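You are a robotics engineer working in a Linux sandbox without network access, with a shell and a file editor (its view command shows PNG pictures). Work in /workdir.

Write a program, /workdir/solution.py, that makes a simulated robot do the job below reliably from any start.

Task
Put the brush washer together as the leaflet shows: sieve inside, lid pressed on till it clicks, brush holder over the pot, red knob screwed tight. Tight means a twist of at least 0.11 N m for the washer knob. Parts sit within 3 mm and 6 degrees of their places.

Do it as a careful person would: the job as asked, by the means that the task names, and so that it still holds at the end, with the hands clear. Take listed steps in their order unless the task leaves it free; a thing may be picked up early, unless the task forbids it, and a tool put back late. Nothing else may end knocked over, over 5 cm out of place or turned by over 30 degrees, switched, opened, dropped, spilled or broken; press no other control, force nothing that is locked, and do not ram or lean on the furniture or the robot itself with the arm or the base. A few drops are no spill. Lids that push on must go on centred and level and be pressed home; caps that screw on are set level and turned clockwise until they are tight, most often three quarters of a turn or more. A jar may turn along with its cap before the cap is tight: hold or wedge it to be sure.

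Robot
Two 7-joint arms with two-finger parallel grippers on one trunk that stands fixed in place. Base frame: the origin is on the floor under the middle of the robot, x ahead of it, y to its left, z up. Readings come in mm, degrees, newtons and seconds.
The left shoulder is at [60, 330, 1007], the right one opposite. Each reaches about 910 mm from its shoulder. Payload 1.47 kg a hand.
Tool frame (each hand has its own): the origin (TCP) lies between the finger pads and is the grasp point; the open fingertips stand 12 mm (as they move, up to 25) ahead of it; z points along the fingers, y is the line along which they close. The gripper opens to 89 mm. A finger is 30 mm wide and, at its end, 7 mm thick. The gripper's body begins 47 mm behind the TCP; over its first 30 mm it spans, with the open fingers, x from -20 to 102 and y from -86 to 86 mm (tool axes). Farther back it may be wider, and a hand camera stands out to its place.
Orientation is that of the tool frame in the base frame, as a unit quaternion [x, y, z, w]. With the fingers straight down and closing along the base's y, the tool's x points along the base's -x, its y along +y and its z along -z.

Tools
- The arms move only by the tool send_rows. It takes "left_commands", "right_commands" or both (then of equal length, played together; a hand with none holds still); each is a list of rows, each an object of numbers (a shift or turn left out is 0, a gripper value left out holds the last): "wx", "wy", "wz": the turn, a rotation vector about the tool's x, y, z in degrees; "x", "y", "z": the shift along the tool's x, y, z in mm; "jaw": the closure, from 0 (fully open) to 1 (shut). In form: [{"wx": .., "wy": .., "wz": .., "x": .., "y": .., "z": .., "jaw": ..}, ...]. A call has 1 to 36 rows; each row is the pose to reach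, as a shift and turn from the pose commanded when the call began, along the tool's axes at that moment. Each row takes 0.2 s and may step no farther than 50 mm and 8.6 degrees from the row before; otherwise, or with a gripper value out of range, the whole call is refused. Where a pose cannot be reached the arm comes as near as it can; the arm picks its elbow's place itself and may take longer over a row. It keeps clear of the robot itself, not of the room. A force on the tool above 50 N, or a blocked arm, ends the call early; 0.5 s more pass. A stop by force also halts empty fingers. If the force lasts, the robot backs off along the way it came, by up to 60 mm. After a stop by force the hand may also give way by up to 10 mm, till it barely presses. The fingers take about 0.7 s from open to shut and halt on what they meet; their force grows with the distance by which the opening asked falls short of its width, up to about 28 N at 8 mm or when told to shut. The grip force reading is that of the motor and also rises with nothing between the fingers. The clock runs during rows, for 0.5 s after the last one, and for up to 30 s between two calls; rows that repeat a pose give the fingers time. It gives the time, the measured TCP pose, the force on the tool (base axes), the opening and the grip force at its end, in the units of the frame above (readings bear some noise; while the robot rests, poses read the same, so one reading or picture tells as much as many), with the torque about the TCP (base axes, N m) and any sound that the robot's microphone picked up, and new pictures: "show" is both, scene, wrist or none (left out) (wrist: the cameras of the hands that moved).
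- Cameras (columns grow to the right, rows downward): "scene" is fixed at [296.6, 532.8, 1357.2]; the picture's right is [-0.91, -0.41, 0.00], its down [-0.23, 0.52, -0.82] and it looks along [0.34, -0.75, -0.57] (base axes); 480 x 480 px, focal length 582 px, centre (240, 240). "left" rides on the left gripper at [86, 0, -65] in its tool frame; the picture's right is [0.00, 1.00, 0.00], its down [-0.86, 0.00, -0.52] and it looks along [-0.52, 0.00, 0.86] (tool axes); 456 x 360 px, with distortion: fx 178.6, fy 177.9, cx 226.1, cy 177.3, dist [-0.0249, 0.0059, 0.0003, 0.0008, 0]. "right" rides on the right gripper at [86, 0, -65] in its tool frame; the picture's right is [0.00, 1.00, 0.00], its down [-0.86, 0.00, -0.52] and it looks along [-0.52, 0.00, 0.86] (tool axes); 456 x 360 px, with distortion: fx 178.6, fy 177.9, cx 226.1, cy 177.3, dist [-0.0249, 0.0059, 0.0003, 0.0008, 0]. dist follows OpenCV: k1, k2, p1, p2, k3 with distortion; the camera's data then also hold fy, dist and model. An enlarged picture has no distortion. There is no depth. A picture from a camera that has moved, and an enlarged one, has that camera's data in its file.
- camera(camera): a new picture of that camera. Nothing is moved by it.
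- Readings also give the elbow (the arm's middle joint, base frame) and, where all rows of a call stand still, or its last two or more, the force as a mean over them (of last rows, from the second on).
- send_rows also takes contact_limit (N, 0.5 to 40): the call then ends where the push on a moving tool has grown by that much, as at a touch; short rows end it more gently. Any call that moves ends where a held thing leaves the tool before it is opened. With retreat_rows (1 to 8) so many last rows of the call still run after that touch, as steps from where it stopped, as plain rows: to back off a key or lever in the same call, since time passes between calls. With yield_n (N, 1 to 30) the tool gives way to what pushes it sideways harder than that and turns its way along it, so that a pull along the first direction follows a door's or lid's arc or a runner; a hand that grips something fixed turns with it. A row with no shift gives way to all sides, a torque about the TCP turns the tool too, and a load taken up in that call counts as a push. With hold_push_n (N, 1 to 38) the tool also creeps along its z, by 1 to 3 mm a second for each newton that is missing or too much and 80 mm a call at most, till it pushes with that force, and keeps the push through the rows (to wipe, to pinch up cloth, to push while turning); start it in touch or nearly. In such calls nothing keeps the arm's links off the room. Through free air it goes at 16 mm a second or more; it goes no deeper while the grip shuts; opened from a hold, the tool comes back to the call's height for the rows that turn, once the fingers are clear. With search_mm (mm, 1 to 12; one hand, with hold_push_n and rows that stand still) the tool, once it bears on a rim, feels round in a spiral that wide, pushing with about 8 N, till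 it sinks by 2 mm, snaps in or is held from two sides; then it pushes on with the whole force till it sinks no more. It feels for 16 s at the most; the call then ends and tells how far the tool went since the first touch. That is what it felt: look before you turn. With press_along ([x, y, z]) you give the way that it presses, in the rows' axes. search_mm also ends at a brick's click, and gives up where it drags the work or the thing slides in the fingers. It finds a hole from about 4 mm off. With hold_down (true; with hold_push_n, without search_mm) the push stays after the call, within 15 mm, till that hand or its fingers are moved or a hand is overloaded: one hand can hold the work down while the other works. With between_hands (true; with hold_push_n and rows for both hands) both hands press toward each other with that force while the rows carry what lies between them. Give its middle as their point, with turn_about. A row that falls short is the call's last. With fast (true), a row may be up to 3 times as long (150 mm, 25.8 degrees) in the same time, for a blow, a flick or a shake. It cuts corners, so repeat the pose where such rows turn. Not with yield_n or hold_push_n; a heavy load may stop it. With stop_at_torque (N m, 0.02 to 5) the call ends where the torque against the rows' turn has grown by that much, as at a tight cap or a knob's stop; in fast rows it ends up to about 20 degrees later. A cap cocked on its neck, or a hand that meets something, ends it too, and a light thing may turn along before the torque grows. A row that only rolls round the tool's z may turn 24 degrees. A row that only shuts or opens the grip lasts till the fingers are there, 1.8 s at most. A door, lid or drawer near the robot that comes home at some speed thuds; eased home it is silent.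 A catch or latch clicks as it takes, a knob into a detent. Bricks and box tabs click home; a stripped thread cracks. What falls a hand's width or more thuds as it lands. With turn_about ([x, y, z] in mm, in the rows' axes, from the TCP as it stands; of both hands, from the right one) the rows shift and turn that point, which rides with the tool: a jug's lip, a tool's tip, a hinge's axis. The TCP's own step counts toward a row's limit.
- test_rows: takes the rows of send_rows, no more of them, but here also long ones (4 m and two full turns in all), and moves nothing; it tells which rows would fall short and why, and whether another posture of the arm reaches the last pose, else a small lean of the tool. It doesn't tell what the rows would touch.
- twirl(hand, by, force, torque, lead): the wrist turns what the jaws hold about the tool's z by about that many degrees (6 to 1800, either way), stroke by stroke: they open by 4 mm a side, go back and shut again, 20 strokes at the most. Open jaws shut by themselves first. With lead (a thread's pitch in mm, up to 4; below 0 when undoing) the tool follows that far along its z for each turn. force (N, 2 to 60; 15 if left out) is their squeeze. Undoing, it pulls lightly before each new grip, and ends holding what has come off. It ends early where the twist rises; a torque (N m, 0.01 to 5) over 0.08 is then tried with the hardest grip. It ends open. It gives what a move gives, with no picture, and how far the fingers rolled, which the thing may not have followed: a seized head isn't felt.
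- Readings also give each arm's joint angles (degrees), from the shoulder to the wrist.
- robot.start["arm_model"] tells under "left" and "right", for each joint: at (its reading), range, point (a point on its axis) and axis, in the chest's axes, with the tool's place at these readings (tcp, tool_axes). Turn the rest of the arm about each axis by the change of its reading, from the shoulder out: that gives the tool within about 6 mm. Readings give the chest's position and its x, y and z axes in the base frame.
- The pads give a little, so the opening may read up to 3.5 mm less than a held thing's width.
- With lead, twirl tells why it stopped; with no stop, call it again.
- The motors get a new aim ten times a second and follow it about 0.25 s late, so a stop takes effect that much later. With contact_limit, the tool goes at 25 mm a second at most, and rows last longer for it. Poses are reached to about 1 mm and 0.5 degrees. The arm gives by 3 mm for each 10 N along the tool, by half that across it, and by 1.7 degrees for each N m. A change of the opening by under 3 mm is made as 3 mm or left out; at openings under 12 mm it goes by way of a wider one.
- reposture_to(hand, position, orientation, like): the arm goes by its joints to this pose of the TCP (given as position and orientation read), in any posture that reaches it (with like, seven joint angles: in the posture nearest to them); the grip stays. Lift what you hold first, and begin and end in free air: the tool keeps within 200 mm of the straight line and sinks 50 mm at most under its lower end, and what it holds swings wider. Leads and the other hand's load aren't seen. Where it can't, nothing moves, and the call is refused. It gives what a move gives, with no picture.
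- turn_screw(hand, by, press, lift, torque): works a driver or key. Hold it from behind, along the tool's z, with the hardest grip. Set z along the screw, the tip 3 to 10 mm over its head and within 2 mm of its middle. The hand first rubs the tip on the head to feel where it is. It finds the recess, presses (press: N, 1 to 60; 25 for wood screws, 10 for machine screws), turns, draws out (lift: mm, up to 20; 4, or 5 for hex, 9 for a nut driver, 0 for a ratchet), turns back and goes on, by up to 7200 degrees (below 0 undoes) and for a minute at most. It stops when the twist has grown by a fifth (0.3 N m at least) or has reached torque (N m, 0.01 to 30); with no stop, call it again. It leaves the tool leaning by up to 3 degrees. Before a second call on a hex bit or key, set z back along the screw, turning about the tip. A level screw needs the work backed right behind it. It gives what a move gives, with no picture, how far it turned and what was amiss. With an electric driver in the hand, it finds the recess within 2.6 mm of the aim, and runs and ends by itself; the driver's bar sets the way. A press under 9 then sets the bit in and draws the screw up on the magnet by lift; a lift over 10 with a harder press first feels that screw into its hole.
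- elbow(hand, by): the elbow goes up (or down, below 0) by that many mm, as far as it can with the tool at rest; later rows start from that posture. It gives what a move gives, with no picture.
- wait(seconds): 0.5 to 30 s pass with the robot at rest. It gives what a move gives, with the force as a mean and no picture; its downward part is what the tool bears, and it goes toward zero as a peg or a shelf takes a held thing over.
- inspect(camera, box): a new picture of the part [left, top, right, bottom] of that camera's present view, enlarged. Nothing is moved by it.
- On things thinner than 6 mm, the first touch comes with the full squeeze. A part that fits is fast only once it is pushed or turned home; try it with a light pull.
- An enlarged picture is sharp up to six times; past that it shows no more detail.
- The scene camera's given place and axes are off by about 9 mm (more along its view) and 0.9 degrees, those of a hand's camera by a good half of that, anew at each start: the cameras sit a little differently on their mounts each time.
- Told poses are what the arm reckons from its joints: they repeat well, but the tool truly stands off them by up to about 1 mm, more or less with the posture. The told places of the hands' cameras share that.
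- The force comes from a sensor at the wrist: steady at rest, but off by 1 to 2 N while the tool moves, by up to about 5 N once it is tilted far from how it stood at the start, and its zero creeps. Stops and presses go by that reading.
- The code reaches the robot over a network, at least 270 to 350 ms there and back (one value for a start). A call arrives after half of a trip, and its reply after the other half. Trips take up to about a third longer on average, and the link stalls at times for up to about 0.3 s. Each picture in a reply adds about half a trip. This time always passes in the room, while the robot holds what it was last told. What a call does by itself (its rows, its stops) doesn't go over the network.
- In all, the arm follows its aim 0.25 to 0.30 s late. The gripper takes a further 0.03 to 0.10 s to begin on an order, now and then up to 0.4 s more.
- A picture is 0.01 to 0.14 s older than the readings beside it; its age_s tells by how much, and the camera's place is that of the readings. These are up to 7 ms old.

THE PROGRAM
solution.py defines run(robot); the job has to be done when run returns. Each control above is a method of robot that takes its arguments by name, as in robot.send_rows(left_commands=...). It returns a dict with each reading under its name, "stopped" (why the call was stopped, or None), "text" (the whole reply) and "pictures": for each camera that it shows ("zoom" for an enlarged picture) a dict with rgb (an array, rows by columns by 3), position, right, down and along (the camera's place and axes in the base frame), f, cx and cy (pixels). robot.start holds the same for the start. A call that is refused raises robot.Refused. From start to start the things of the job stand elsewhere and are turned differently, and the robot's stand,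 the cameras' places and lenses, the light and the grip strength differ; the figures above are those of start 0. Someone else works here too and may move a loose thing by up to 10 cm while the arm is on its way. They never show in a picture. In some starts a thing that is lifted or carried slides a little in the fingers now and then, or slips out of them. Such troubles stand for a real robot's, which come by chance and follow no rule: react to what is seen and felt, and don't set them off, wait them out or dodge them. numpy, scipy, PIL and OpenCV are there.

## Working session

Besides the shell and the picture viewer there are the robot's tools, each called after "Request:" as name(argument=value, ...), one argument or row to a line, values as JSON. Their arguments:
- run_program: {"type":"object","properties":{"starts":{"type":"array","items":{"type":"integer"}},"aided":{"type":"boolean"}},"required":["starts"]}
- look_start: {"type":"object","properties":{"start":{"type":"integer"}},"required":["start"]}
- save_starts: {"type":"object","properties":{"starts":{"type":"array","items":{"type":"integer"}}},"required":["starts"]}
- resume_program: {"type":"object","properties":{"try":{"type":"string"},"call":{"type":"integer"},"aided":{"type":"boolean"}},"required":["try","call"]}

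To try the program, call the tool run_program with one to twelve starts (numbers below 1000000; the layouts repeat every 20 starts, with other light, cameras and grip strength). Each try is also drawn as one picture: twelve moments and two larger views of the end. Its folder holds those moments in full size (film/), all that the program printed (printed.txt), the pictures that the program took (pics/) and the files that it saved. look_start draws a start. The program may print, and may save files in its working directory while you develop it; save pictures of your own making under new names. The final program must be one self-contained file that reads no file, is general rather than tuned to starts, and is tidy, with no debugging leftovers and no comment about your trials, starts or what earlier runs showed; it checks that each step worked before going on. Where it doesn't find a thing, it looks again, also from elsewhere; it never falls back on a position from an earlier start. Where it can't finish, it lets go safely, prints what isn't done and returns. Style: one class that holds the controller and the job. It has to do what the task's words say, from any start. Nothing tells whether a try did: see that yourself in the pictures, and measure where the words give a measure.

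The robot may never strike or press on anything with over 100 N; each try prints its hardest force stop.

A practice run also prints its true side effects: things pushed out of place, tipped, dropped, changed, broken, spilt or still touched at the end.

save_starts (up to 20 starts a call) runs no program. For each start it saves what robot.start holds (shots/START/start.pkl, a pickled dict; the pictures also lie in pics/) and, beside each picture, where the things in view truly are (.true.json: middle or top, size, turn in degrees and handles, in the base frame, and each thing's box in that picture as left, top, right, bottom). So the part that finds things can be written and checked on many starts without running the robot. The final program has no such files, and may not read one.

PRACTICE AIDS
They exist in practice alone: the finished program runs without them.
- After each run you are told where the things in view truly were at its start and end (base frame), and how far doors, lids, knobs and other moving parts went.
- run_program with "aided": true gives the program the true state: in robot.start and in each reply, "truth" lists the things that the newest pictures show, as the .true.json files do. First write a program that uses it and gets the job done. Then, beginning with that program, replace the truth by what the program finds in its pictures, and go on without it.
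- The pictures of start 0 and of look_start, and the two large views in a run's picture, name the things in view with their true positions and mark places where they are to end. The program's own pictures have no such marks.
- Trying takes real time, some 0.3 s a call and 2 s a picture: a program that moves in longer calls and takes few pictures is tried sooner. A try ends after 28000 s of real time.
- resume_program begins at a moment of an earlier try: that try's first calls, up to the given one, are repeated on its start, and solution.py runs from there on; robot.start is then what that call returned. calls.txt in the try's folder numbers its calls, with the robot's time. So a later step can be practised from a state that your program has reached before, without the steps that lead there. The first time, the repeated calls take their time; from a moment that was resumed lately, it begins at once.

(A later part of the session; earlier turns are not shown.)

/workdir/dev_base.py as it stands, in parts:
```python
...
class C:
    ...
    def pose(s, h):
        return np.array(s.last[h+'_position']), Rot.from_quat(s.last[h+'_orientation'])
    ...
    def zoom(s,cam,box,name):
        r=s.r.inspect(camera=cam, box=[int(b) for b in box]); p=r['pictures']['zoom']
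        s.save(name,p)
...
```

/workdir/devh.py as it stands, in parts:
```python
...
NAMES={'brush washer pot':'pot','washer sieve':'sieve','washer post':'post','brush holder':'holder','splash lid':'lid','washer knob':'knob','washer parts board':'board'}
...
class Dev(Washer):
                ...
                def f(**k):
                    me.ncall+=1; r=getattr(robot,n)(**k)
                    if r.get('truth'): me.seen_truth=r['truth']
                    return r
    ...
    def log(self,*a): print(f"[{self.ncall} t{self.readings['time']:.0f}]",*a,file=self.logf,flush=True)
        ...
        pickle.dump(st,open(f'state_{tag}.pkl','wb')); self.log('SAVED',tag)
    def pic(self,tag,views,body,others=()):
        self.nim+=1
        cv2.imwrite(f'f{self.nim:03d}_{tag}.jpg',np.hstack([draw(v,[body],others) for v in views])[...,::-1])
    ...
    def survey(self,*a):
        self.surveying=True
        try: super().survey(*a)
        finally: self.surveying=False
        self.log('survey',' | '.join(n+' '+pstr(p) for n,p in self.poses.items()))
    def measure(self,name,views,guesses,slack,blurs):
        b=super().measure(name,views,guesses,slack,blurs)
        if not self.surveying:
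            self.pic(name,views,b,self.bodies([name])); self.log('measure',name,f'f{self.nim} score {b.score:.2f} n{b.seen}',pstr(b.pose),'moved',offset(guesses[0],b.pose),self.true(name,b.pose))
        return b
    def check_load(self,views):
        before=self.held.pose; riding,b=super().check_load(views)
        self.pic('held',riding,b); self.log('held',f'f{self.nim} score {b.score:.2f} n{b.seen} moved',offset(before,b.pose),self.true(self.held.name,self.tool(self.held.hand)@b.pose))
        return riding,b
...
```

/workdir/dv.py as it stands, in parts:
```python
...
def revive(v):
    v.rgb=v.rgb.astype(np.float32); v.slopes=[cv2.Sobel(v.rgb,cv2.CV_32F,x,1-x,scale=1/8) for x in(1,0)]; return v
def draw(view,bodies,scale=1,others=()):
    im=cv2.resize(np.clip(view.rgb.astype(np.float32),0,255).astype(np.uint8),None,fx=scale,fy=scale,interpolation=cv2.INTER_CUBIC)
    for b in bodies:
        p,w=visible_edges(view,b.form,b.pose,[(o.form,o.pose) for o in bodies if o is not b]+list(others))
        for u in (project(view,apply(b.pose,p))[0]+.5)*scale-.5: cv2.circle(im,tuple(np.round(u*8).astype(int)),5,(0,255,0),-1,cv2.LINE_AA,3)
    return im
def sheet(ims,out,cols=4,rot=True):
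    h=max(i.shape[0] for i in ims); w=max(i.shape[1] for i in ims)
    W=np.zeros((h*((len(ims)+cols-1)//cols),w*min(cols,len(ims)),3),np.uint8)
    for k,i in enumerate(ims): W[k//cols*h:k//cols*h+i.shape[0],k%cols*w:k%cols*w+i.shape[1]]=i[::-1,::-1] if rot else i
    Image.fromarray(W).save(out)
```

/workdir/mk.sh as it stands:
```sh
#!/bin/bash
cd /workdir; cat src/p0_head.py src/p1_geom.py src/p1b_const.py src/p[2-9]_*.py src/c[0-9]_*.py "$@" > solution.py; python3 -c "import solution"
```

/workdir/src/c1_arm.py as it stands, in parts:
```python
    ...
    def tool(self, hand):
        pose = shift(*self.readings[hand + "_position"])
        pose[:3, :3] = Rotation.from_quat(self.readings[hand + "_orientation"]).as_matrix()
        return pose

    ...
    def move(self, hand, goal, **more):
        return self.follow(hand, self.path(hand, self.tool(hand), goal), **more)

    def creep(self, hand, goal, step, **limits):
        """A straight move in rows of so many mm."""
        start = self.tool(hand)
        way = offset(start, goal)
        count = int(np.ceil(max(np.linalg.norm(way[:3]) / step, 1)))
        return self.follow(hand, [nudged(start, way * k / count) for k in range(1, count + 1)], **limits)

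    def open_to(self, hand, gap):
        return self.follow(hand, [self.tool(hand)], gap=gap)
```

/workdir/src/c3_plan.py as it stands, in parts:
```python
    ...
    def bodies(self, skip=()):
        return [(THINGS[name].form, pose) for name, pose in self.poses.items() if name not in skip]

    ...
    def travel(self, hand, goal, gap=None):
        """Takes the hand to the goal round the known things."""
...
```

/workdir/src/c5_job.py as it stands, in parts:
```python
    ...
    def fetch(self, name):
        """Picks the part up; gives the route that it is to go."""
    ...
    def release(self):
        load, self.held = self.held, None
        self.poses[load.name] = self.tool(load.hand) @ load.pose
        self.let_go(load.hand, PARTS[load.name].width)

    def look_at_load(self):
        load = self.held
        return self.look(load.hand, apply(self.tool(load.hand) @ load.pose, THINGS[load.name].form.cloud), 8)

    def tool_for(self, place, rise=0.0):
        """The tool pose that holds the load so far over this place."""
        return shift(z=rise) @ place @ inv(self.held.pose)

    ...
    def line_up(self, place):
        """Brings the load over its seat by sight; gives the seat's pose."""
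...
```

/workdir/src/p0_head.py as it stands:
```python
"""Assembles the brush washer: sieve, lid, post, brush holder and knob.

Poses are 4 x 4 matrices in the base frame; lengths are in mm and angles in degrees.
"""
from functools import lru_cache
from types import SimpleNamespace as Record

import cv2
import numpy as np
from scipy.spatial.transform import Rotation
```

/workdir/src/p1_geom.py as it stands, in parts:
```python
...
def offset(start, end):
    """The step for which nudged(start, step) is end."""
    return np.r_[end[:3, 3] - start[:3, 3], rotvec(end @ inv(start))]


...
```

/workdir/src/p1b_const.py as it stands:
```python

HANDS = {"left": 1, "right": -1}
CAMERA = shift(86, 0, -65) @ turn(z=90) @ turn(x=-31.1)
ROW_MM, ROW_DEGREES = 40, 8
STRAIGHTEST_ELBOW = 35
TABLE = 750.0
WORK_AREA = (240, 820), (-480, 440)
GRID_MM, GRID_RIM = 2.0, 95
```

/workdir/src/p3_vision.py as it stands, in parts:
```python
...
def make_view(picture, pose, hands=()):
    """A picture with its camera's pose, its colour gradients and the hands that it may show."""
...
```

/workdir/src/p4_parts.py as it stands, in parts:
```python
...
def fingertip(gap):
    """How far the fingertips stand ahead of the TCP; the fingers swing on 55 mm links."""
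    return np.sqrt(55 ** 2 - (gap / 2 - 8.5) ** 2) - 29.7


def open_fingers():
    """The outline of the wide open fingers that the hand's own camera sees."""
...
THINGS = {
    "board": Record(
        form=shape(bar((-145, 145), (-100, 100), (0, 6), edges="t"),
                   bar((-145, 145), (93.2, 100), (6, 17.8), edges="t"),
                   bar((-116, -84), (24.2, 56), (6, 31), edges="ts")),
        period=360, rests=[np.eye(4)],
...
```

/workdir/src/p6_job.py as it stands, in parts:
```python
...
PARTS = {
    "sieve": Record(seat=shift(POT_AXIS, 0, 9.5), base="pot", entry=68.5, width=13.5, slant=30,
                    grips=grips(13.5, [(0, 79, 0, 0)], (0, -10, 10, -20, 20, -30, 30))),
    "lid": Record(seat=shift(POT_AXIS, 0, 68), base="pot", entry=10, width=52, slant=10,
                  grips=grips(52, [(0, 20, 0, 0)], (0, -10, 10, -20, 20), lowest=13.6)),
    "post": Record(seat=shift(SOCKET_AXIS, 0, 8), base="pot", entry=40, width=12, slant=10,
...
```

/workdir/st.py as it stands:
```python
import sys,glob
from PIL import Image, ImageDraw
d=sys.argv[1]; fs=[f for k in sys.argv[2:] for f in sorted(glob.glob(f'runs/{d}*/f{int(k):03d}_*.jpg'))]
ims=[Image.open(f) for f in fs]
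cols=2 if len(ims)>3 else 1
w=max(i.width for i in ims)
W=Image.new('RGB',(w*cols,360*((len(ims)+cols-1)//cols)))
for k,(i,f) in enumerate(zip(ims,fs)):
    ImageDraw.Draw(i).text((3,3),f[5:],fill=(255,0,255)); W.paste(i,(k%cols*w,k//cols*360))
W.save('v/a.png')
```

```bash
cd /workdir && grep -v -e SAVED -e survey runs/010_start7/log.txt | cut -c1-200 | head -70
```

```text
[3 t3] way fault right 1.0 450.0,-220.0,1080.0 y175.0 l180.0
[10 t7] plan sieve right cost 3 take 514.3,33.0,842.2 y165.0 l179.9 put 496.6,-268.1,841.9 y150.0 l179.6  0.4s
[15 t24] measure sieve f1 score 0.86 n304 516.0,32.9,756.4 y0.6 l0.3 moved [ 1.6  -0.19 -1.52  0.11 -0.08  0.63] ERR [-0.11 -0.24  0.42] yaw 0.0 tilt 0
[15 t24] plan sieve right cost 4 take 515.8,32.6,840.7 y135.6 l179.7 put 496.6,-268.1,841.9 y150.0 l179.6  1.1s
[25 t39] held f2 score 0.72 n272 moved [ 0.35  0.07  0.71 -0.11  0.04  0.  ] ERR [-0.35 -0.85 -0.89] yaw 0.0 tilt 1
[25 t39] measure pot f3 score 0.88 n566 482.6,-276.5,749.7 y-150.1 l0.2 moved [-0.56 -0.79  1.73 -0.1   0.14 -0.17] ERR [-0.45  0.39 -0.29] yaw -0.1 tilt 0
[30 t49]    probe [ 0.38 -0.09  5.35] [-0.2, -0.1, -1.0] [0.01, -0.03, 0.01] []
[31 t50]    probe [ 0.28 -0.19  4.05] [-0.3, 0.2, -1.0] [-0.03, -0.04, 0.0] []
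[32 t51]    probe [ 0.28 -0.39  2.75] [-0.7, -0.1, -0.8] [0.02, -0.11, 0.0] []
[33 t52]    probe [ 0.28 -0.19  2.85] [-0.6, -0.1, -0.8] [0.03, -0.09, 0.0] []
[34 t53]    probe [0.18 0.01 1.55] [-0.5, -0.5, -0.6] [0.09, -0.07, 0.0] []
[35 t54]    probe [ 0.38 -0.29  0.35] [-0.2, -0.4, -0.4] [0.08, -0.04, 0.01] []
[36 t56]    probe [ 0.58 -0.29 -0.15] [0.3, -0.2, 1.0] [-0.02, 0.02, 0.02] []
[37 t57]    probe [ 0.37 -0.31 -0.15] [0.1, -0.6, 2.6] [0.04, 0.06, 0.02] []
[38 t58]    probe [ 0.77 -0.41 -0.55] [0.1, -0.9, 3.9] [0.03, 0.08, 0.03] []
[39 t59]    probe [ 0.97 -0.31 -0.65] [-1.2, -1.7, 6.8] [0.07, 0.11, 0.0] []
[41 t62] plan lid right cost 4 take 439.3,-68.6,792.0 y135.0 l179.8 put 496.3,-268.8,853.8 y149.9 l179.8  0.5s
[45 t66] measure lid f4 score 0.92 n437 440.4,-69.5,756.0 y-0.0 l0.2 moved [ 1.17 -1.01  0.05  0.04 -0.29  0.01] ERR [ 0.38 -0.57  0.48] yaw 0.0 tilt 0
[45 t66] plan lid right cost 5 take 440.3,-69.6,792.0 y105.0 l179.8 put 496.3,-268.8,853.8 y149.9 l179.8  1.5s
[55 t82] held f5 score 0.72 n370 moved [-2.65 -0.03  2.49 -0.12 -1.5  -0.  ] ERR [ 1.88 -1.35 -2.5 ] yaw 0.0 tilt 0
[55 t82] measure pot f6 score 0.84 n467 482.0,-276.3,750.0 y-150.1 l0.2 moved [-0.68  0.23  0.3   0.11  0.06  0.05] ERR [-1.09  0.54  0.01] yaw -0.1 tilt 0
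[58 t87]    probe [ 0.32 -0.26 10.16] [0.0, -0.2, -0.4] [0.04, 0.01, 0.0] []
[59 t88]    probe [0.42 0.04 9.36] [-0.1, -0.1, -0.4] [0.02, -0.03, 0.01] []
[60 t89]    probe [0.85 0.07 7.97] [-1.1, -0.8, 2.4] [0.0, -0.12, -0.02] []
[61 t90]    probe [ 0.73 -0.15  7.29] [-1.9, -0.2, 5.4] [-0.19, -0.16, -0.07] []
[62 t91]    probe [ 0.64 -0.2   7.29] [-3.7, -1.9, 8.8] [0.02, -0.2, -0.06] []
[63 t92]    probe [ 0.89 -0.1   6.49] [-2.2, -0.2, 10.9] [-0.2, -0.16, -0.04] []
[64 t93]    probe [0.85 0.   6.  ] [-3.3, -0.5, 14.2] [-0.62, 0.09, -0.1] []
[65 t94]    probe [ 1.18 -0.07  5.71] [-8.0, -4.2, 19.8] [-0.29, -0.3, -0.26] []
[66 t95]    probe [ 1.41 -0.15  5.32] [-3.8, -0.6, 19.5] [-0.87, 0.21, -0.17] []
[67 t96]    probe [ 1.41 -0.23  4.43] [-8.7, -3.6, 26.5] [-0.91, -0.07, -0.29] []
[68 t98]    probe [ 1.45 -0.2   4.15] [-5.6, -1.8, 28.2] [-1.31, 0.31, -0.18] []
[69 t99]    probe [ 1.53 -0.43  3.87] [-5.4, -1.5, 29.7] [-1.42, 0.24, -0.21] []
[70 t100]    probe [ 1.67 -0.47  3.38] [-6.3, -1.5, 33.7] [-1.63, 0.37, -0.22] []
[71 t101]    probe [ 2.14 -0.25  3.29] [-7.0, -2.4, 35.8] [-1.72, 0.4, -0.27] []
[72 t102]    probe [ 2.13 -0.27  2.81] [-8.3, -2.8, 39.3] [-1.96, 0.42, -0.26] []
[73 t103]    probe [ 2.28 -0.23  2.8 ] [-9.4, -4.7, 44.8] [-1.88, 0.58, -0.29] []
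[75 t106]   call send_rows right stopped: stopped in row 2 (right hand): the held thing left the tool; the commanded pose is now the measured one {} F [-0.2, -0.1, 0.4] at 494.5,-267.8,902.9 y149.7 l1
[75 t106] plan post right cost 6 take 518.7,121.3,885.9 y176.4 l179.7 put 434.9,-303.8,886.1 y119.9 l179.8  0.2s
[79 t113] measure post f7 score 0.86 n236 519.2,121.4,756.9 y-91.0 l0.3 moved [ 1.24  0.31 -0.7   0.34 -0.38  2.54] ERR [-0.86  0.07  0.92] yaw -0.0 tilt 0
[79 t113] plan post right cost 6 take 519.1,120.9,885.2 y179.0 l179.7 put 434.9,-303.8,886.1 y119.9 l179.8  0.2s
[89 t129] held f8 score 0.93 n181 moved [-0.85  0.19  2.52 -0.15  1.24 -0.08] ERR [ 0.43 -2.06 -1.13] yaw -0.1 tilt 1
[89 t129] measure pot f9 score 0.93 n299 483.0,-275.9,751.0 y-150.0 l0.3 moved [ 1.04  0.4   0.98 -0.06 -0.16  0.12] ERR [-0.16  0.98  0.99] yaw 0.0 tilt 0
[91 t134]   call send_rows right stopped: stopped in row 8 (right hand): the force on the tool changed by as much as was asked; the commanded pose now lies on the row's line, as far along as the tool 
[92 t135]   call send_rows right stopped: stopped in row 1 (right hand): the force on the tool passed its limit at 58 N (the readings are from after the stop); the commanded pose is now the measured o
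[94 t137]   call send_rows right stopped: stopped in row 1 (right hand): the force on the tool passed its limit at 51 N (the readings are from after the stop); the commanded pose is now the measured o
[94 t137]    probe [ 8.41 -0.45 26.85] [-1.0, -0.6, 1.4] [0.01, -0.04, 0.0] ['stops so far: 2, the hardest at 58 N', 'stopped in row 1 (right hand): the force on the tool passed its limit at 51 N (the
[96 t140] plan holder right cost 20 take 420.5,54.5,784.9 y88.6 l176.8 put 453.2,-293.2,927.6 y30.0 l179.7  1.0s
[97 t144]   call send_rows right stopped: None {'heard': 'thud'} F [0.3, 0.1, -0.1] at 447.8,-4.8,858.4 y88.5 l176.5 gap 42.0
[100 t146] measure holder f10 score 0.98 n204 420.7,83.8,755.5 y-91.1 l0.4 moved [ 1.1  -0.74 -0.67 -0.47 -3.28  0.31] ERR [-0.32 -0.06 -0.49] yaw -0.1 tilt 0
[100 t146] plan holder right cost 19 take 420.1,54.0,784.5 y88.9 l179.6 put 453.2,-293.2,927.6 y30.0 l179.7  1.0s
[110 t163] held f11 score 0.78 n176 moved [ 2.22 -0.36 -2.11 -0.13  0.06 -0.73] ERR [1.64 1.36 0.74] yaw -0.0 tilt 1
[110 t163] measure post f12 score 0.10 n115 443.8,-298.7,785.9 y-60.3 l0.8 moved [-0.73  4.78  0.38  0.19 -0.11 -0.22] ERR [ 55.73 -98.99 112.94] yaw -2.3 tilt 90
```

```bash
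cd /workdir && cat > t_lid.py <<'EOF'
from dv import *
import json
def load(f):
    j=json.load(open(f[:-4]+'.json')); j['rgb']=np.array(Image.open(f).convert('RGB')); return j
ims=[]
fs=sorted(glob.glob('runs/010_start1/pics/*zoom.png'))
calls=[l.split() for l in open('runs/010_start1/calls.txt') if 'inspect' in l]
print(len(fs),len(calls))
for name,c,gap,z in (('sieve',26,13.6,84),('lid',56,51.6,36),('holder',115,18,0),('knob',169,26,0)):
    st=pickle.load(open(f'runs/010_start1/state_over_{name}.pkl','rb'))
    k=[int(x[0]) for x in calls].index(c); p=load(fs[k]); gap=st['readings']['right_finger_gap']; print(name,gap,p['f'],p['cx'],p['cy'])
    v=make_view(p,st['mount']['right'],[])
    F=open_fingers(); F.points=F.points+np.c_[np.zeros(len(F.points)),np.sign(F.points[:,1])*(gap-88.8)/2,np.full(len(F.points),fingertip(gap)-fingertip(88.8))]
    ims.append(draw(v,[Record(form=THINGS[name].form,pose=st['held'].pose),Record(form=F,pose=np.eye(4))],2))
sheet(ims,'v/a.png',2)
EOF
python3 t_lid.py
```

```text
34 34
sieve 13.6 387.0 236.4 150.4
lid 51.3 394.3 238.7 139.8
holder 18.0 388.2 224.2 60.1
knob 25.3 880.2 253.5 -7.9
```

View /workdir/v/a.png

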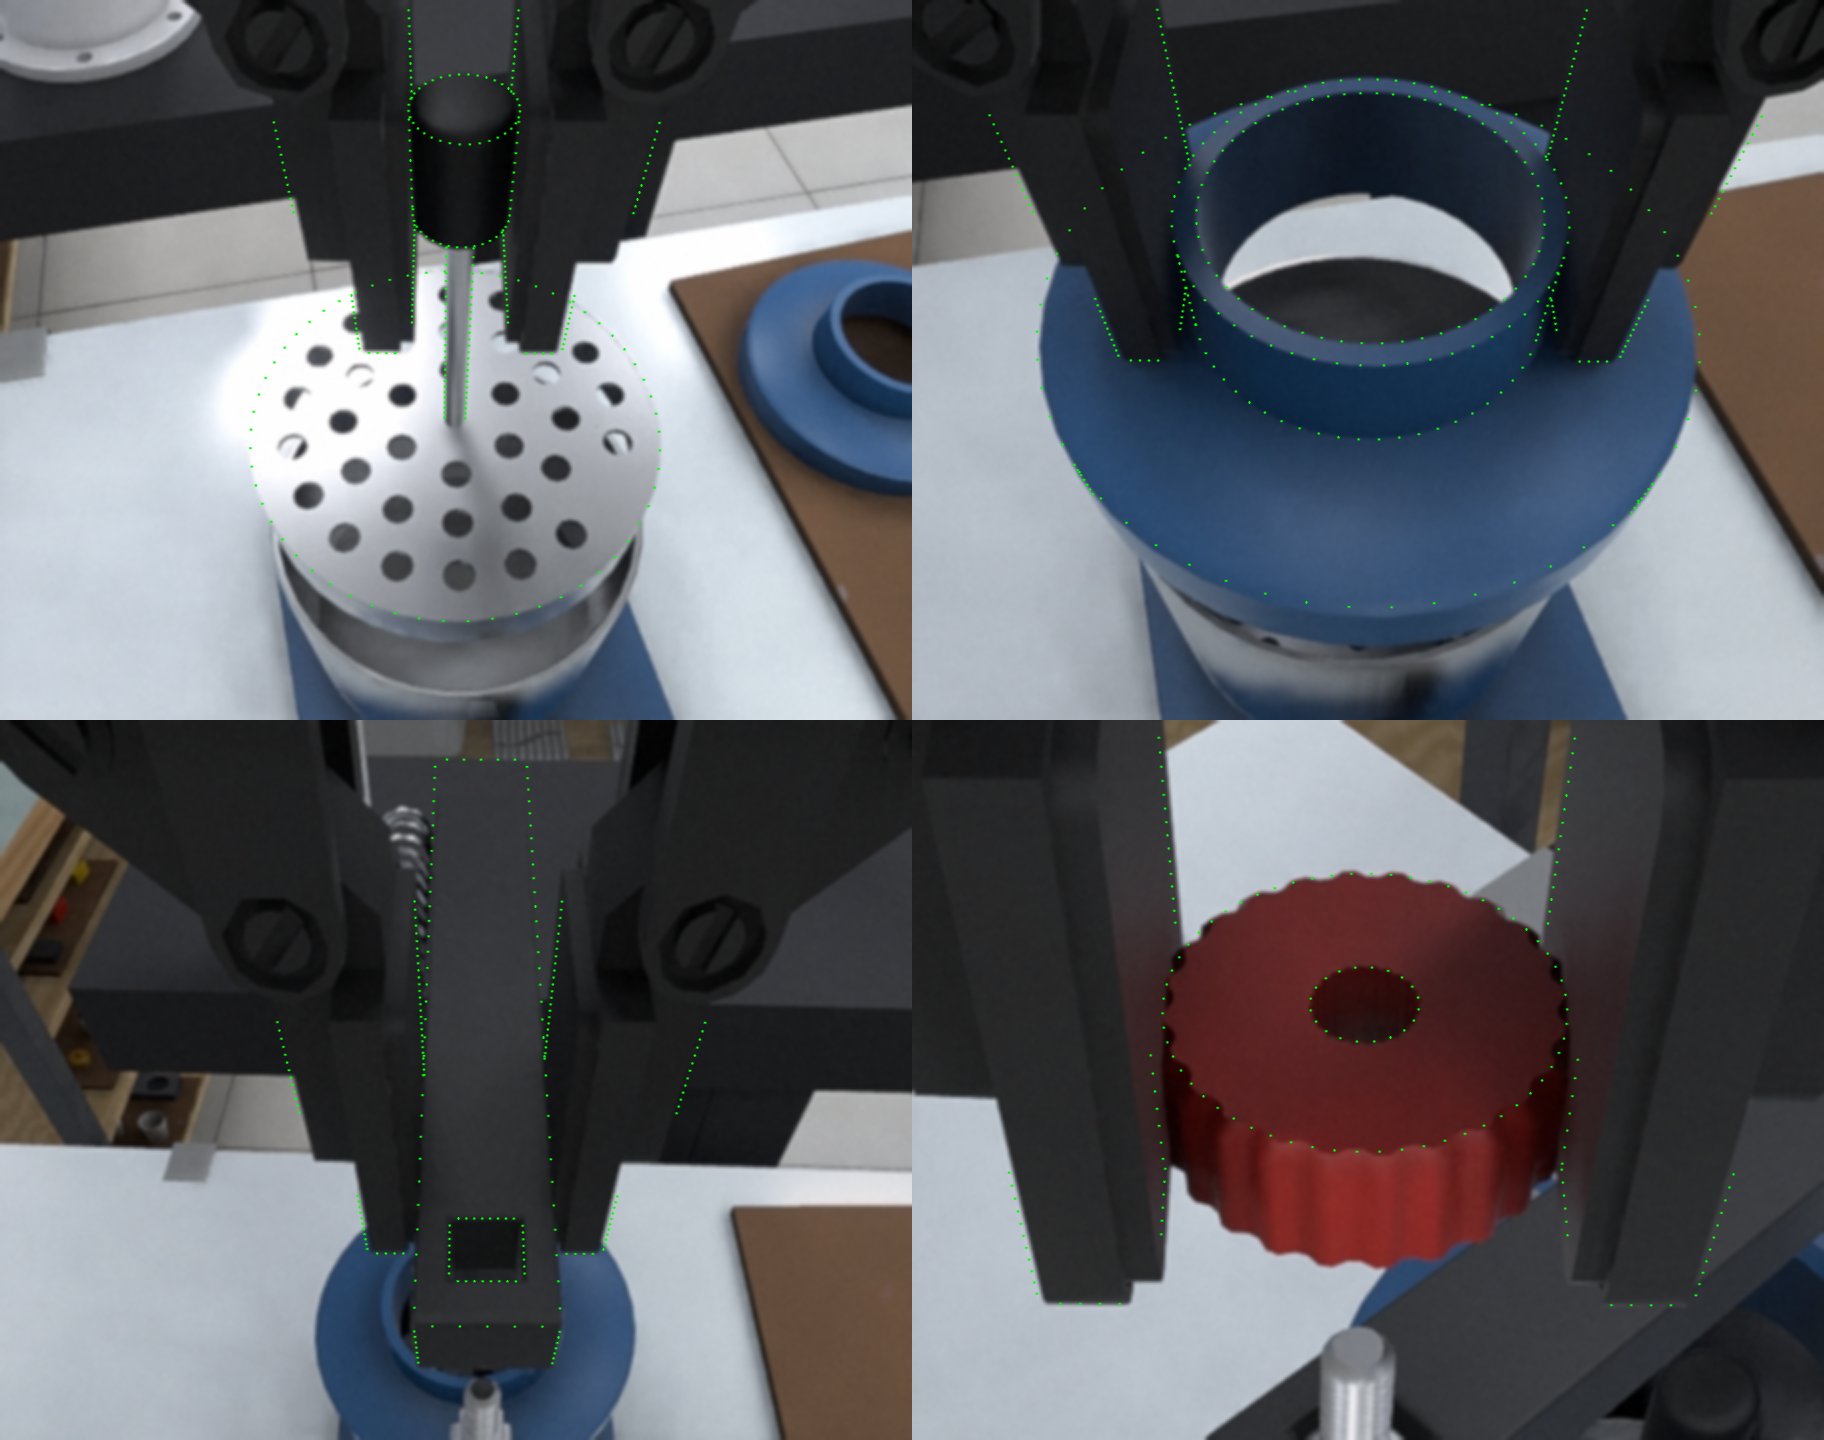

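```bash
cd /workdir && python3 st.py 010_start1 9 12 17; ls runs/010_start1/film
```

```text
00_0s.png
01_24s.png
02_45s.png
03_70s.png
04_90s.png
05_107s.png
06_127s.png
07_149s.png
08_178s.png
09_222s.png
10_262s.png
11_322s.png
```

View /workdir/v/a.png

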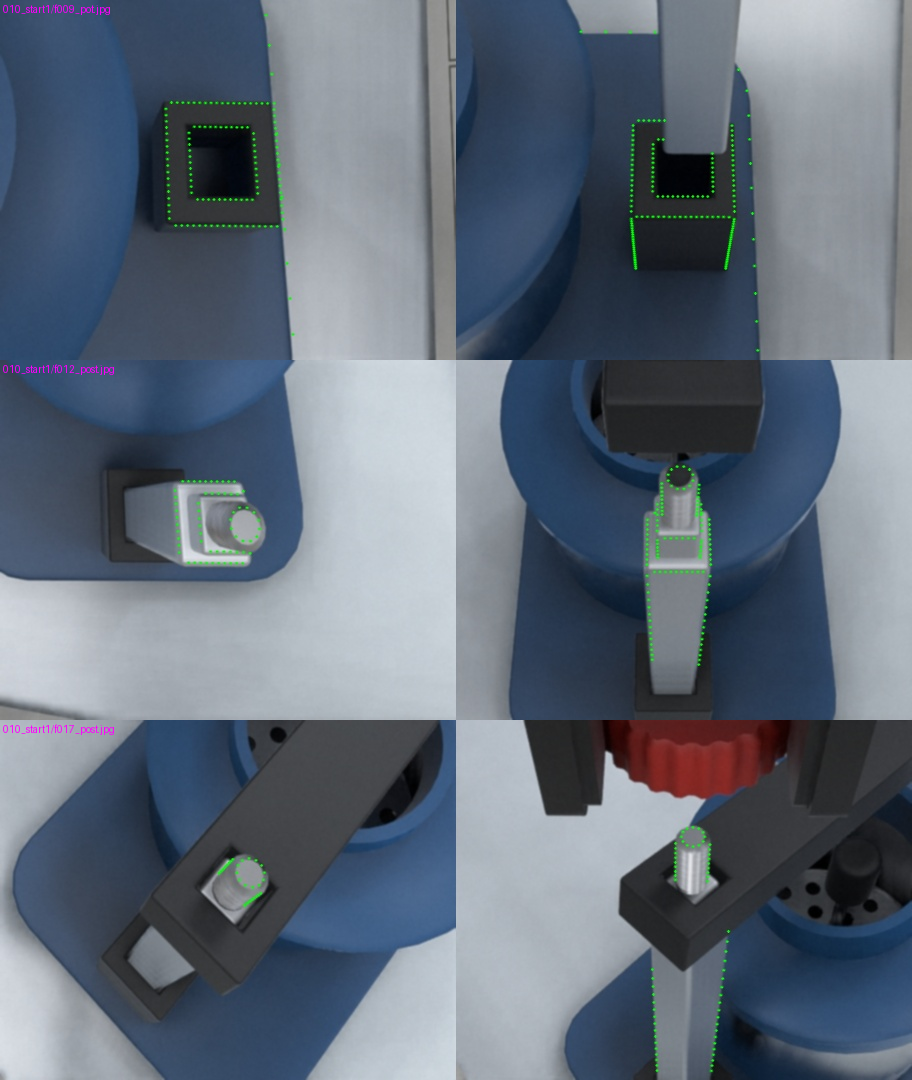

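```bash
cd /workdir && python3 - <<'EOF'
s=open('devh.py').read()
s=s.replace('''    def pic(self''','''    def dump(self,kind,name,views,body,guess,others=()):
        if not DUMP: return
        vs=[Record(**{**vars(v),'rgb':v.rgb.astype(np.float16),'slopes':None}) for v in views]
        T=[t for t in self.seen_truth if NAMES.get(t['name'])==name]
        pickle.dump(dict(kind=kind,name=name,views=vs,pose=body.pose,guess=guess,others=others,truth=T,tools={h:self.tool(h) for h in HANDS},hand=self.held and self.held.hand),open(f'd{self.nim:03d}_{kind}_{name}.pkl','wb'))
    def pic(self''')
s=s.replace("self.pic(name,views,b,self.bodies([name]));","self.pic(name,views,b,self.bodies([name])); self.dump('fit',name,views,b,guesses[0],self.bodies([name]));")
s=s.replace("self.pic('held',riding,b);","self.pic('held',riding,b); self.dump('held',self.held.name,riding,b,before);")
s=s.replace("NAMES={","DUMP=True\nNAMES={")
open('devh.py','w').write(s)
EOF
cat > e2.py <<'EOF'
RESUME=None
def run(robot):
    w=Dev(robot)
    w.survey()
    for name in PARTS:
        try:
            route=w.fetch(name); h=route.hand; back=route.take.place; g0=w.held.pose.copy()
            w.check_load([w.look_at_load()]); w.held.pose=g0.copy()
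            if route.spot is None:
                saved=w.poses['pot'].copy(); part=PARTS[name]
                if name in('holder','knob'):
                    w.travel(h,w.tool_for(route.put.place,30)); w.check_load([w.look_at_load()])
                else: w.line_up(route.put.place)
                w.held.pose=g0.copy()
            w.travel(h,w.tool_for(back,45))
            w.check_load([w.look_at_load()])
            if name!='post': w.held.pose=g0.copy()
            w.move(h,w.tool_for(back,35 if name=='post' else 8))
            if w.creep(h,w.tool_for(back,-2),1,contact_limit=4)['stopped']: pass
            w.release()
        except Setback as e:
            w.log('SETBACK',e)
            if w.held: w.open_to(w.held.hand,60); w.held=None
            w.survey()
EOF
./mk.sh devh.py e2.py
```

```text
(no output)
```

Request:
run_program(
  starts=[2,14,19,7],
  aided=true,
)

```text
start 2: the program ran to its end; ended at 175 s after 110 calls; force stops 0; side effects: brush round was pushed out of place; picture: runs/011_start2/film.png
truly, at the start (base frame, mm): brush washer pot middle [454.0, -223.0, 789.0], turned 92.0 degrees; washer sieve middle [478.0, 92.0, 800.0], turned -90.0 degrees; washer post middle [480.0, 180.0, 839.0], turned -90.0 degrees; brush holder middle [371.0, 195.0, 762.0], turned -144.0 degrees; splash lid middle [405.0, -12.0, 770.0], turned -90.0 degrees; washer knob middle [493.0, -38.0, 763.0], turned -125.0 degrees; washer parts board middle [440.0, 80.0, 765.0], turned -90.0 degrees; wide 26 mm flat paintbrush middle [594.0, 180.0, 756.0], turned 87.0 degrees; 6 mm round paintbrush middle [643.0, 205.0, 754.0], turned 89.0 degrees; plastic cup middle [734.0, 139.0, 786.0], turned -120.0 degrees; water mister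 trigger middle [820.0, 10.0, 930.0], turned to -0.0 degrees (shut 0.0, open 20.0); brush washer leaflet middle [671.0, -184.0, 883.0], turned -92.0 degrees; eraser middle [720.0, 270.0, 756.0], turned -20.0 degrees; water mister middle [820.0, -20.0, 862.0], turned -90.0 degrees; pencil middle [663.0, 371.0, 753.0], turned -22.0 degrees
truly, at the end (base frame, mm): brush washer pot middle [454.0, -223.0, 789.0], turned 92.0 degrees; washer sieve middle [478.0, 92.0, 800.0], turned -90.0 degrees; washer post middle [581.0, 179.0, 770.0], turned -91.0 degrees; brush holder middle [371.0, 195.0, 762.0], turned -144.0 degrees; splash lid middle [406.0, -12.0, 770.0], turned -90.0 degrees; washer knob middle [493.0, -37.0, 763.0], turned -125.0 degrees; washer parts board middle [440.0, 80.0, 765.0], turned -90.0 degrees; brush washer leaflet middle [671.0, -184.0, 883.0], turned -92.0 degrees; wide 26 mm flat paintbrush middle [595.0, 180.0, 756.0], turned 87.0 degrees; 6 mm round paintbrush middle [654.0, 204.0, 754.0], turned 86.0 degrees; plastic cup middle [734.0, 139.0, 786.0], turned -120.0 degrees; water mister middle [820.0, -20.0, 862.0], turned -90.0 degrees; water mister trigger middle [820.0, 10.0, 930.0], turned to -0.0 degrees (shut 0.0, open 20.0); eraser middle [720.0, 270.0, 756.0], turned -20.0 degrees; measuring jug middle [860.0, -220.0, 822.0], turned -90.0 degrees; ochre paint jar middle [610.0, 675.0, 781.0], turned -16.0 degrees
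truly, parts that move: water mister trigger turns from 0 (shut) to 20 (open) degrees: -0 at the start, -0 to -0 on the way, -0 at the end

start 14: the program ran to its end; ended at 181 s after 103 calls; force stops 0; side effects: none; picture: runs/011_start14/film.png
truly, at the start (base frame, mm): brush washer pot middle [518.0, -162.0, 789.0], turned 102.0 degrees; washer sieve middle [524.0, 115.0, 800.0], turned -86.0 degrees; washer post middle [520.0, 203.0, 839.0], turned -86.0 degrees; brush holder middle [419.0, 156.0, 762.0], turned -86.0 degrees; splash lid middle [459.0, 6.0, 770.0], turned -86.0 degrees; washer knob middle [567.0, 17.0, 763.0], turned -162.0 degrees; washer parts board middle [487.0, 100.0, 765.0], turned -86.0 degrees; wide 26 mm flat paintbrush middle [644.0, 230.0, 756.0], turned 87.0 degrees; brush washer leaflet middle [721.0, -130.0, 883.0], turned -87.0 degrees; 6 mm round paintbrush middle [693.0, 255.0, 754.0], turned 89.0 degrees; plastic cup middle [784.0, 189.0, 786.0], turned -120.0 degrees
truly, at the end (base frame, mm): brush washer pot middle [518.0, -162.0, 789.0], turned 102.0 degrees; washer sieve middle [524.0, 115.0, 800.0], turned -86.0 degrees; washer post middle [520.0, 204.0, 839.0], turned -86.0 degrees; brush holder middle [419.0, 156.0, 762.0], turned -86.0 degrees; splash lid middle [459.0, 5.0, 770.0], turned -86.0 degrees; washer knob middle [567.0, 18.0, 763.0], turned -162.0 degrees; washer parts board middle [487.0, 100.0, 765.0], turned -86.0 degrees; brush washer leaflet middle [721.0, -130.0, 883.0], turned -87.0 degrees; wide 26 mm flat paintbrush middle [644.0, 230.0, 756.0], turned 87.0 degrees; 6 mm round paintbrush middle [693.0, 255.0, 754.0], turned 89.0 degrees
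truly, parts that move: water mister trigger turns from 0 (shut) to 20 (open) degrees: -0 at the start, -0 to -0 on the way, -0 at the end

start 19: the program ran to its end; ended at 190 s after 106 calls; force stops 0; side effects: none; picture: runs/011_start19/film.png
truly, at the start (base frame, mm): brush washer pot middle [417.0, -177.0, 789.0], turned -179.0 degrees; washer sieve middle [471.0, 128.0, 800.0], turned -89.0 degrees; washer post middle [471.0, 216.0, 839.0], turned -89.0 degrees; brush holder middle [388.0, 273.0, 760.0], turned 149.0 degrees; splash lid middle [393.0, -3.0, 770.0], turned -130.0 degrees; washer knob middle [376.0, 166.0, 763.0], turned -71.0 degrees; brush washer leaflet middle [658.0, -166.0, 883.0], turned -91.0 degrees; washer parts board middle [433.0, 115.0, 765.0], turned -89.0 degrees; wide 26 mm flat paintbrush middle [594.0, 230.0, 756.0], turned 87.0 degrees
truly, at the end (base frame, mm): brush washer pot middle [417.0, -177.0, 789.0], turned -179.0 degrees; washer sieve middle [470.0, 128.0, 800.0], turned -88.0 degrees; washer post middle [472.0, 217.0, 839.0], turned -89.0 degrees; brush holder middle [388.0, 273.0, 760.0], turned 149.0 degrees; splash lid middle [392.0, -3.0, 770.0], turned -130.0 degrees; washer knob middle [410.0, 99.0, 763.0], turned -71.0 degrees; brush washer leaflet middle [658.0, -166.0, 883.0], turned -91.0 degrees; washer parts board middle [433.0, 115.0, 765.0], turned -89.0 degrees; wide 26 mm flat paintbrush middle [594.0, 230.0, 756.0], turned 87.0 degrees; 6 mm round paintbrush middle [643.0, 255.0, 754.0], turned 89.0 degrees; plastic cup middle [734.0, 189.0, 786.0], turned -120.0 degrees; water mister trigger middle [820.0, 60.0, 930.0], turned to -0.0 degrees (shut 0.0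, open 20.0); eraser middle [720.0, 320.0, 756.0], turned -20.0 degrees
truly, parts that move: water mister trigger turns from 0 (shut) to 20 (open) degrees: -0 at the start, -0 to -0 on the way, -0 at the end

start 7: the program ran to its end; ended at 157 s after 89 calls; force stops 0; side effects: none; picture: runs/011_start7/film.png
truly, at the start (base frame, mm): brush washer pot middle [483.0, -277.0, 789.0], turned -150.0 degrees; washer sieve middle [516.0, 33.0, 800.0], turned -91.0 degrees; washer post middle [520.0, 121.0, 839.0], turned -91.0 degrees; brush holder middle [415.0, 84.0, 762.0], turned -91.0 degrees; splash lid middle [440.0, -69.0, 770.0], turned -91.0 degrees; washer knob middle [469.0, 107.0, 763.0], turned -65.0 degrees; washer parts board middle [477.0, 22.0, 765.0], turned -91.0 degrees; wide 26 mm flat paintbrush middle [644.0, 130.0, 756.0], turned 87.0 degrees; brush washer leaflet middle [716.0, -250.0, 883.0], turned -94.0 degrees; 6 mm round paintbrush middle [693.0, 155.0, 754.0], turned 89.0 degrees
truly, at the end (base frame, mm): brush washer pot middle [483.0, -277.0, 789.0], turned -150.0 degrees; washer sieve middle [515.0, 33.0, 800.0], turned -92.0 degrees; washer post middle [520.0, 121.0, 839.0], turned -91.0 degrees; brush holder middle [415.0, 84.0, 762.0], turned -91.0 degrees; splash lid middle [441.0, -69.0, 770.0], turned -91.0 degrees; washer knob middle [469.0, 107.0, 763.0], turned -65.0 degrees; brush washer leaflet middle [716.0, -250.0, 883.0], turned -94.0 degrees; washer parts board middle [477.0, 22.0, 765.0], turned -91.0 degrees; wide 26 mm flat paintbrush middle [644.0, 130.0, 756.0], turned 87.0 degrees; 6 mm round paintbrush middle [693.0, 155.0, 754.0], turned 89.0 degrees; pencil middle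 [713.0, 320.0, 753.0], turned -22.0 degrees
truly, parts that move: water mister trigger turns from 0 (shut) to 20 (open) degrees: -0 at the start, -0 to -0 on the way, -0 at the end
```

```bash
cd /workdir && for s in 2 14 19 7; do echo "== $s"; grep -e held -e SETB -e heard -e measure runs/011_start$s/log.txt | grep -v "force on the tool changed" | sed 's/score //; s/ n[0-9]* / /; s/measure \([a-z]*\) \(f[0-9]* [0-9.]*\) .*ERR/M \1 \2 ERR/' | cut -c1-140; done
```

```text
== 2
[15 t21] M sieve f1 0.83 ERR [ 0.2  -0.71  1.48] yaw 0.0 tilt 0
[21 t31] held f2 0.77 moved [ 0.33  0.22  0.9  -0.37  0.2  -0.  ] ERR [-0.01 -0.43  0.28] yaw 0.0 tilt 0
[26 t37] held f3 0.77 moved [ 0.06  0.12  1.49 -0.08  0.33 -0.  ] ERR [-0.15 -0.32 -0.1 ] yaw 0.0 tilt 1
[26 t37] M pot f4 0.82 ERR [0.32 1.88 0.54] yaw -0.3 tilt 0
[28 t42] held f5 0.75 moved [ 0.22  0.17  1.15 -0.28  0.18 -0.  ] ERR [ 0.91 -0.62  0.23] yaw 0.0 tilt 0
[36 t52] M lid f6 0.91 ERR [-0.42 -0.04  0.98] yaw 0.0 tilt 0
[42 t63] held f7 0.72 moved [-4.74  0.33  2.95 -0.09 -1.53 -0.01] ERR [ 4.42 -0.24 -2.88] yaw 0.0 tilt 0
[47 t69] held f8 0.64 moved [-4.72  0.26  3.01 -0.03 -1.46  0.  ] ERR [ 0.42 -3.6  -2.4 ] yaw 0.0 tilt 1
[47 t69] M pot f9 0.80 ERR [-0.02  0.76  0.24] yaw -0.7 tilt 0
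[49 t73] held f10 0.72 moved [-4.68  0.29  2.87  0.   -1.55  0.  ] ERR [ 3.76  0.66 -2.69] yaw -0.0 tilt 0
[57 t85] M post f11 0.92 ERR [-0.94  0.04  1.07] yaw 0.7 tilt 0
[63 t94] held f12 0.83 moved [ 5.14  0.26  2.31 -0.12  3.34 -0.2 ] ERR [-1.75  0.4  -1.6 ] yaw 0.9 tilt 0
[68 t100] held f13 0.91 moved [-1.99  0.08  2.09  0.02  1.12  0.22] ERR [ 0.27 -2.57 -1.4 ] yaw 0.1 tilt 0
[68 t100] M pot f14 0.87 ERR [ 0.3   1.37 -0.46] yaw -0.7 tilt 0
[70 t106] held f15 0.78 moved [-2.02 -0.01  2.45  0.03  0.58 -0.28] ERR [2.09 1.16 0.81] yaw 1.0 tilt 0
[78 t119] M holder f16 0.97 ERR [ 0.31 -0.1   0.22] yaw -0.2 tilt 0
[84 t129] held f17 0.97 moved [-0.62  0.2   0.   -0.52  0.01 -0.4 ] ERR [ 0.46 -0.47  0.34] yaw -0.7 tilt 0
[86 t134] held f18 0.78 moved [-0.48  0.19 -0.08  0.11 -0.02 -0.4 ] ERR [-0.72  0.2  -0.88] yaw -0.4 tilt 1
[88 t140] held f19 0.97 moved [-0.45  0.16 -0.13 -0.54  0.08 -0.35] ERR [ 0.63 -0.07  0.06] yaw 0.1 tilt 0
[96 t151] M knob f20 0.74 ERR [-1.05  0.39  1.57] yaw 0.0 tilt 0
[102 t160] held f21 0.80 moved [-2.07 -0.02  1.59  0.11 -0.24  0.  ] ERR [ 0.53  0.11 -0.24] yaw 0.0 tilt 0
[104 t164] held f22 0.80 moved [ 0.12 -0.11 -0.11  0.1   1.27 -0.  ] ERR [-0.5   1.52  1.28] yaw -0.0 tilt 0
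[106 t167] held f23 0.83 moved [-2.43 -0.09  1.84  0.33 -0.64  0.  ] ERR [ 1.83 -0.22 -0.79] yaw 0.0 tilt 0
== 14
[15 t23] M sieve f1 0.83 ERR [-0.57  0.19 -0.26] yaw -0.0 tilt 0
[21 t33] held f2 0.83 moved [-0.52 -0.1  -0.16  0.18  0.14  0.  ] ERR [-0.92  0.09 -0.4 ] yaw 0.0 tilt 0
[26 t39] held f3 0.84 moved [-0.62  0.1   0.14  0.07  0.32  0.  ] ERR [ 0.05 -0.59 -0.1 ] yaw 0.0 tilt 0
[26 t39] M pot f4 0.81 ERR [-1.13  1.4   0.21] yaw 0.2 tilt 0
[28 t43] held f5 0.83 moved [-0.5  -0.04 -0.04  0.13  0.26  0.  ] ERR [0.43 1.23 0.58] yaw 0.0 tilt 0
[36 t55] M lid f6 0.88 ERR [-0.52 -0.27  0.49] yaw 0.0 tilt 0
[42 t67] held f7 0.72 moved [-3.47 -0.05  2.69 -0.03 -1.38 -0.  ] ERR [ 2.6  -0.34 -3.21] yaw 0.0 tilt 0
[47 t72] held f8 0.61 moved [-3.21 -0.03  2.58 -0.05 -1.22  0.  ] ERR [ 1.57 -2.45 -2.84] yaw -0.0 tilt 1
[47 t72] M pot f9 0.76 ERR [-0.79  0.85  0.48] yaw -0.1 tilt 0
[49 t76] held f10 0.71 moved [-3.31 -0.03  2.59  0.02 -1.32  0.  ] ERR [ 3.51 -0.27 -2.71] yaw 0.0 tilt 0
[57 t88] M post f11 0.81 ERR [-0.45 -0.15 -0.54] yaw 0.7 tilt 0
[63 t97] held f12 0.82 moved [-0.01  0.42  0.26 -0.26  0.9  -0.05] ERR [ 1.03  0.53 -1.31] yaw 0.8 tilt 0
[68 t104] held f13 0.90 moved [ 0.06  0.49 -0.01 -0.18  1.11  0.39] ERR [ 0.87 -0.35 -0.49] yaw 0.3 tilt 1
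[68 t104] M pot f14 0.92 ERR [-0.63  1.3  -0.18] yaw -0.2 tilt 0
[70 t109] held f15 0.79 moved [-0.06  0.14  0.1  -0.09  0.76  0.1 ] ERR [ 0.22  0.25 -0.42] yaw 0.9 tilt 0
[80 t135] M holder f16 0.86 ERR [-0.41  0.14  2.16] yaw 0.2 tilt 0
[86 t144] held f17 0.89 moved [ 0.65 -0.03  2.26 -0.68  2.42 -0.01] ERR [-0.58 -0.34 -0.84] yaw 0.2 tilt 0
[89 t152] held f18 0.82 moved [ 0.18 -0.05  2.67 -0.2   2.23 -0.04] ERR [-0.52  1.17 -0.69] yaw -0.1 tilt 2
[92 t159] held f19 0.88 moved [ 0.59  0.04  2.32 -0.56  2.42 -0.17] ERR [-0.13 -0.24  0.49] yaw 0.5 tilt 0
[96 t166] SETBACK no way to take the knob
== 19
[16 t26] M sieve f1 0.91 ERR [ 0.68 -0.86  1.8 ] yaw 0.0 tilt 0
[22 t37] held f2 0.75 moved [-0.49  0.46  1.57 -0.52  0.16 -0.  ] ERR [ 0.17 -0.54  0.03] yaw 0.0 tilt 0
[27 t43] held f3 0.79 moved [-0.47  0.3   1.86 -0.27  0.47  0.  ] ERR [-0.21  0.35  0.04] yaw 0.0 tilt 0
[27 t43] M pot f4 0.91 ERR [-0.93 -0.3  -0.37] yaw -0.5 tilt 0
[29 t48] held f5 0.73 moved [-0.53  0.43  1.7  -0.51  0.14 -0.  ] ERR [ 0.37 -0.45  0.7 ] yaw 0.0 tilt 0
[38 t66] M lid f6 0.95 ERR [0.01 0.91 0.27] yaw -0.0 tilt 0
[44 t77] held f7 0.73 moved [-2.51  0.3   1.53 -0.09 -0.93 -0.  ] ERR [ 1.93  1.44 -1.85] yaw 0.0 tilt 0
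[49 t83] held f8 0.67 moved [-2.6   0.34  1.64 -0.15 -0.93 -0.  ] ERR [ 3.08  1.82 -1.97] yaw -0.0 tilt 0
[49 t83] M pot f9 0.80 ERR [ 0.22  0.71 -0.13] yaw -0.3 tilt 0
[51 t87] held f10 0.74 moved [-2.46  0.34  1.5  -0.17 -0.93 -0.  ] ERR [ 2.73  1.07 -1.31] yaw -0.0 tilt 0
[59 t100] M post f11 0.90 ERR [0.32 1.46 0.26] yaw 0.6 tilt 0
[65 t110] held f12 0.90 moved [ 1.8  -0.56  0.58  0.26  0.97 -0.16] ERR [-0.24  0.91 -1.14] yaw 0.6 tilt 0
[70 t117] held f13 0.85 moved [ 1.85 -0.78  0.23  0.4   0.4  -0.36] ERR [-0.05  0.17 -0.56] yaw 0.8 tilt 1
[70 t117] M pot f14 0.97 ERR [ 0.21 -0.54 -1.05] yaw -0.4 tilt 0
[72 t121] held f15 0.87 moved [ 1.67 -0.68  0.92  0.34  1.14 -0.13] ERR [ 0.57  1.91 -0.88] yaw -0.1 tilt 1
[83 t147] M holder f16 0.92 ERR [ 0.31 -0.31  1.41] yaw 0.2 tilt 7
[83 t147] SETBACK no way to take the holder
[94 t170] M knob f17 0.73 ERR [ 0.23 -0.61  0.84] yaw -0.0 tilt 0
[100 t182] SETBACK the fingers missed the knob
== 7
[15 t23] M sieve f1 0.81 ERR [-0.42 -0.66  0.19] yaw 0.0 tilt 0
[21 t34] held f2 0.67 moved [ 0.37 -0.2   0.23  0.3  -0.03  0.  ] ERR [-0.   -0.49 -0.44] yaw 0.0 tilt 0
[26 t39] held f3 0.73 moved [ 0.25 -0.19  0.57 -0.19  0.16 -0.  ] ERR [-0.08 -0.01 -0.48] yaw 0.0 tilt 0
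[26 t39] M pot f4 0.88 ERR [-0.65  0.91 -0.37] yaw -0.1 tilt 0
[28 t43] held f5 0.72 moved [ 0.4  -0.33  0.41  0.39  0.15 -0.  ] ERR [ 0.    0.25 -0.12] yaw 0.0 tilt 0
[36 t55] M lid f6 0.92 ERR [0.51 0.   0.58] yaw 0.0 tilt 0
[42 t67] held f7 0.67 moved [-2.96 -0.16  2.02  0.13 -1.3   0.  ] ERR [-0.2  -3.29 -2.26] yaw 0.0 tilt 0
[47 t73] held f8 0.72 moved [-3.3  -0.03  2.27 -0.03 -1.52 -0.  ] ERR [ 2.19 -1.65 -2.81] yaw 0.0 tilt 0
[47 t73] M pot f9 0.83 ERR [-0.64  0.19  0.12] yaw -0.2 tilt 0
[49 t77] held f10 0.64 moved [-2.91 -0.16  1.99  0.21 -1.32  0.  ] ERR [-0.28 -2.04 -2.63] yaw 0.0 tilt 0
[56 t89] SETBACK the right arm fell short
[67 t112] M holder f11 0.98 ERR [ 0.04  0.27 -0.57] yaw -0.1 tilt 0
[74 t128] held f12 0.86 moved [ 0.36 -0.23 -0.2  -0.23 -0.38 -0.11] ERR [ 0.83 -0.45 -0.53] yaw -0.0 tilt 0
[76 t131] held f13 0.87 moved [ 0.12 -0.27 -0.01 -0.26 -0.46 -0.05] ERR [-0.09  0.14 -0.24] yaw 0.4 tilt 1
[78 t135] held f14 0.91 moved [ 0.2  -0.27 -0.06 -0.24 -0.4  -0.02] ERR [ 1.29  0.05 -0.31] yaw 0.6 tilt 0
[82 t143] SETBACK no way to take the knob
```

```bash
cd /workdir && cat > t_lid2.py <<'EOF'
from dv import *
def prof(v,P,R,z,angs):
    # sub-pixel offsets (mm, outward) of the strongest edges near a ring
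    pts=np.c_[R*np.cos(angs),R*np.sin(angs),np.full(len(angs),z)]; ways=np.c_[-np.sin(angs),np.cos(angs),0*angs]
    return pts,ways
ims=[]
for s in (2,19):
    d=pickle.load(open(glob.glob(f'runs/011_start{s}/d007_held_lid.pkl')[0],'rb')); v=revive(d['views'][0])
    print(d['guess'][:3,3],d['pose'][:3,3],offset(CAMERA,v.pose),v.f,v.centre)
    im=np.clip(v.rgb*1.8,0,255); v2=Record(**{**vars(v),'rgb':im})
    ims.append(draw(v2,[Record(form=THINGS['lid'].form,pose=d['guess'])],2))
    d=pickle.load(open(glob.glob(f'runs/011_start{s}/d006_fit_lid.pkl')[0],'rb')); v=revive(d['views'][1])
    v2=Record(**{**vars(v),'rgb':np.clip(v.rgb*1.5,0,255)})
    ims.append(draw(v2,[Record(form=THINGS['lid'].form,pose=d['pose'])],2))
sheet(ims,'v/a.png',2)
EOF
python3 t_lid2.py
```

```text
[ 0.45 -0.16 37.12] [-4.29  0.17 40.06] [-1.52 -1.79  0.47 -0.29 -0.19  0.36] 413.1 [221.  126.8]
[ 0.68 -0.24 36.92] [-1.83  0.05 38.45] [-7.84 -1.56 11.14 -0.29  0.04  0.28] 362.2 [223.9 125.8]
```

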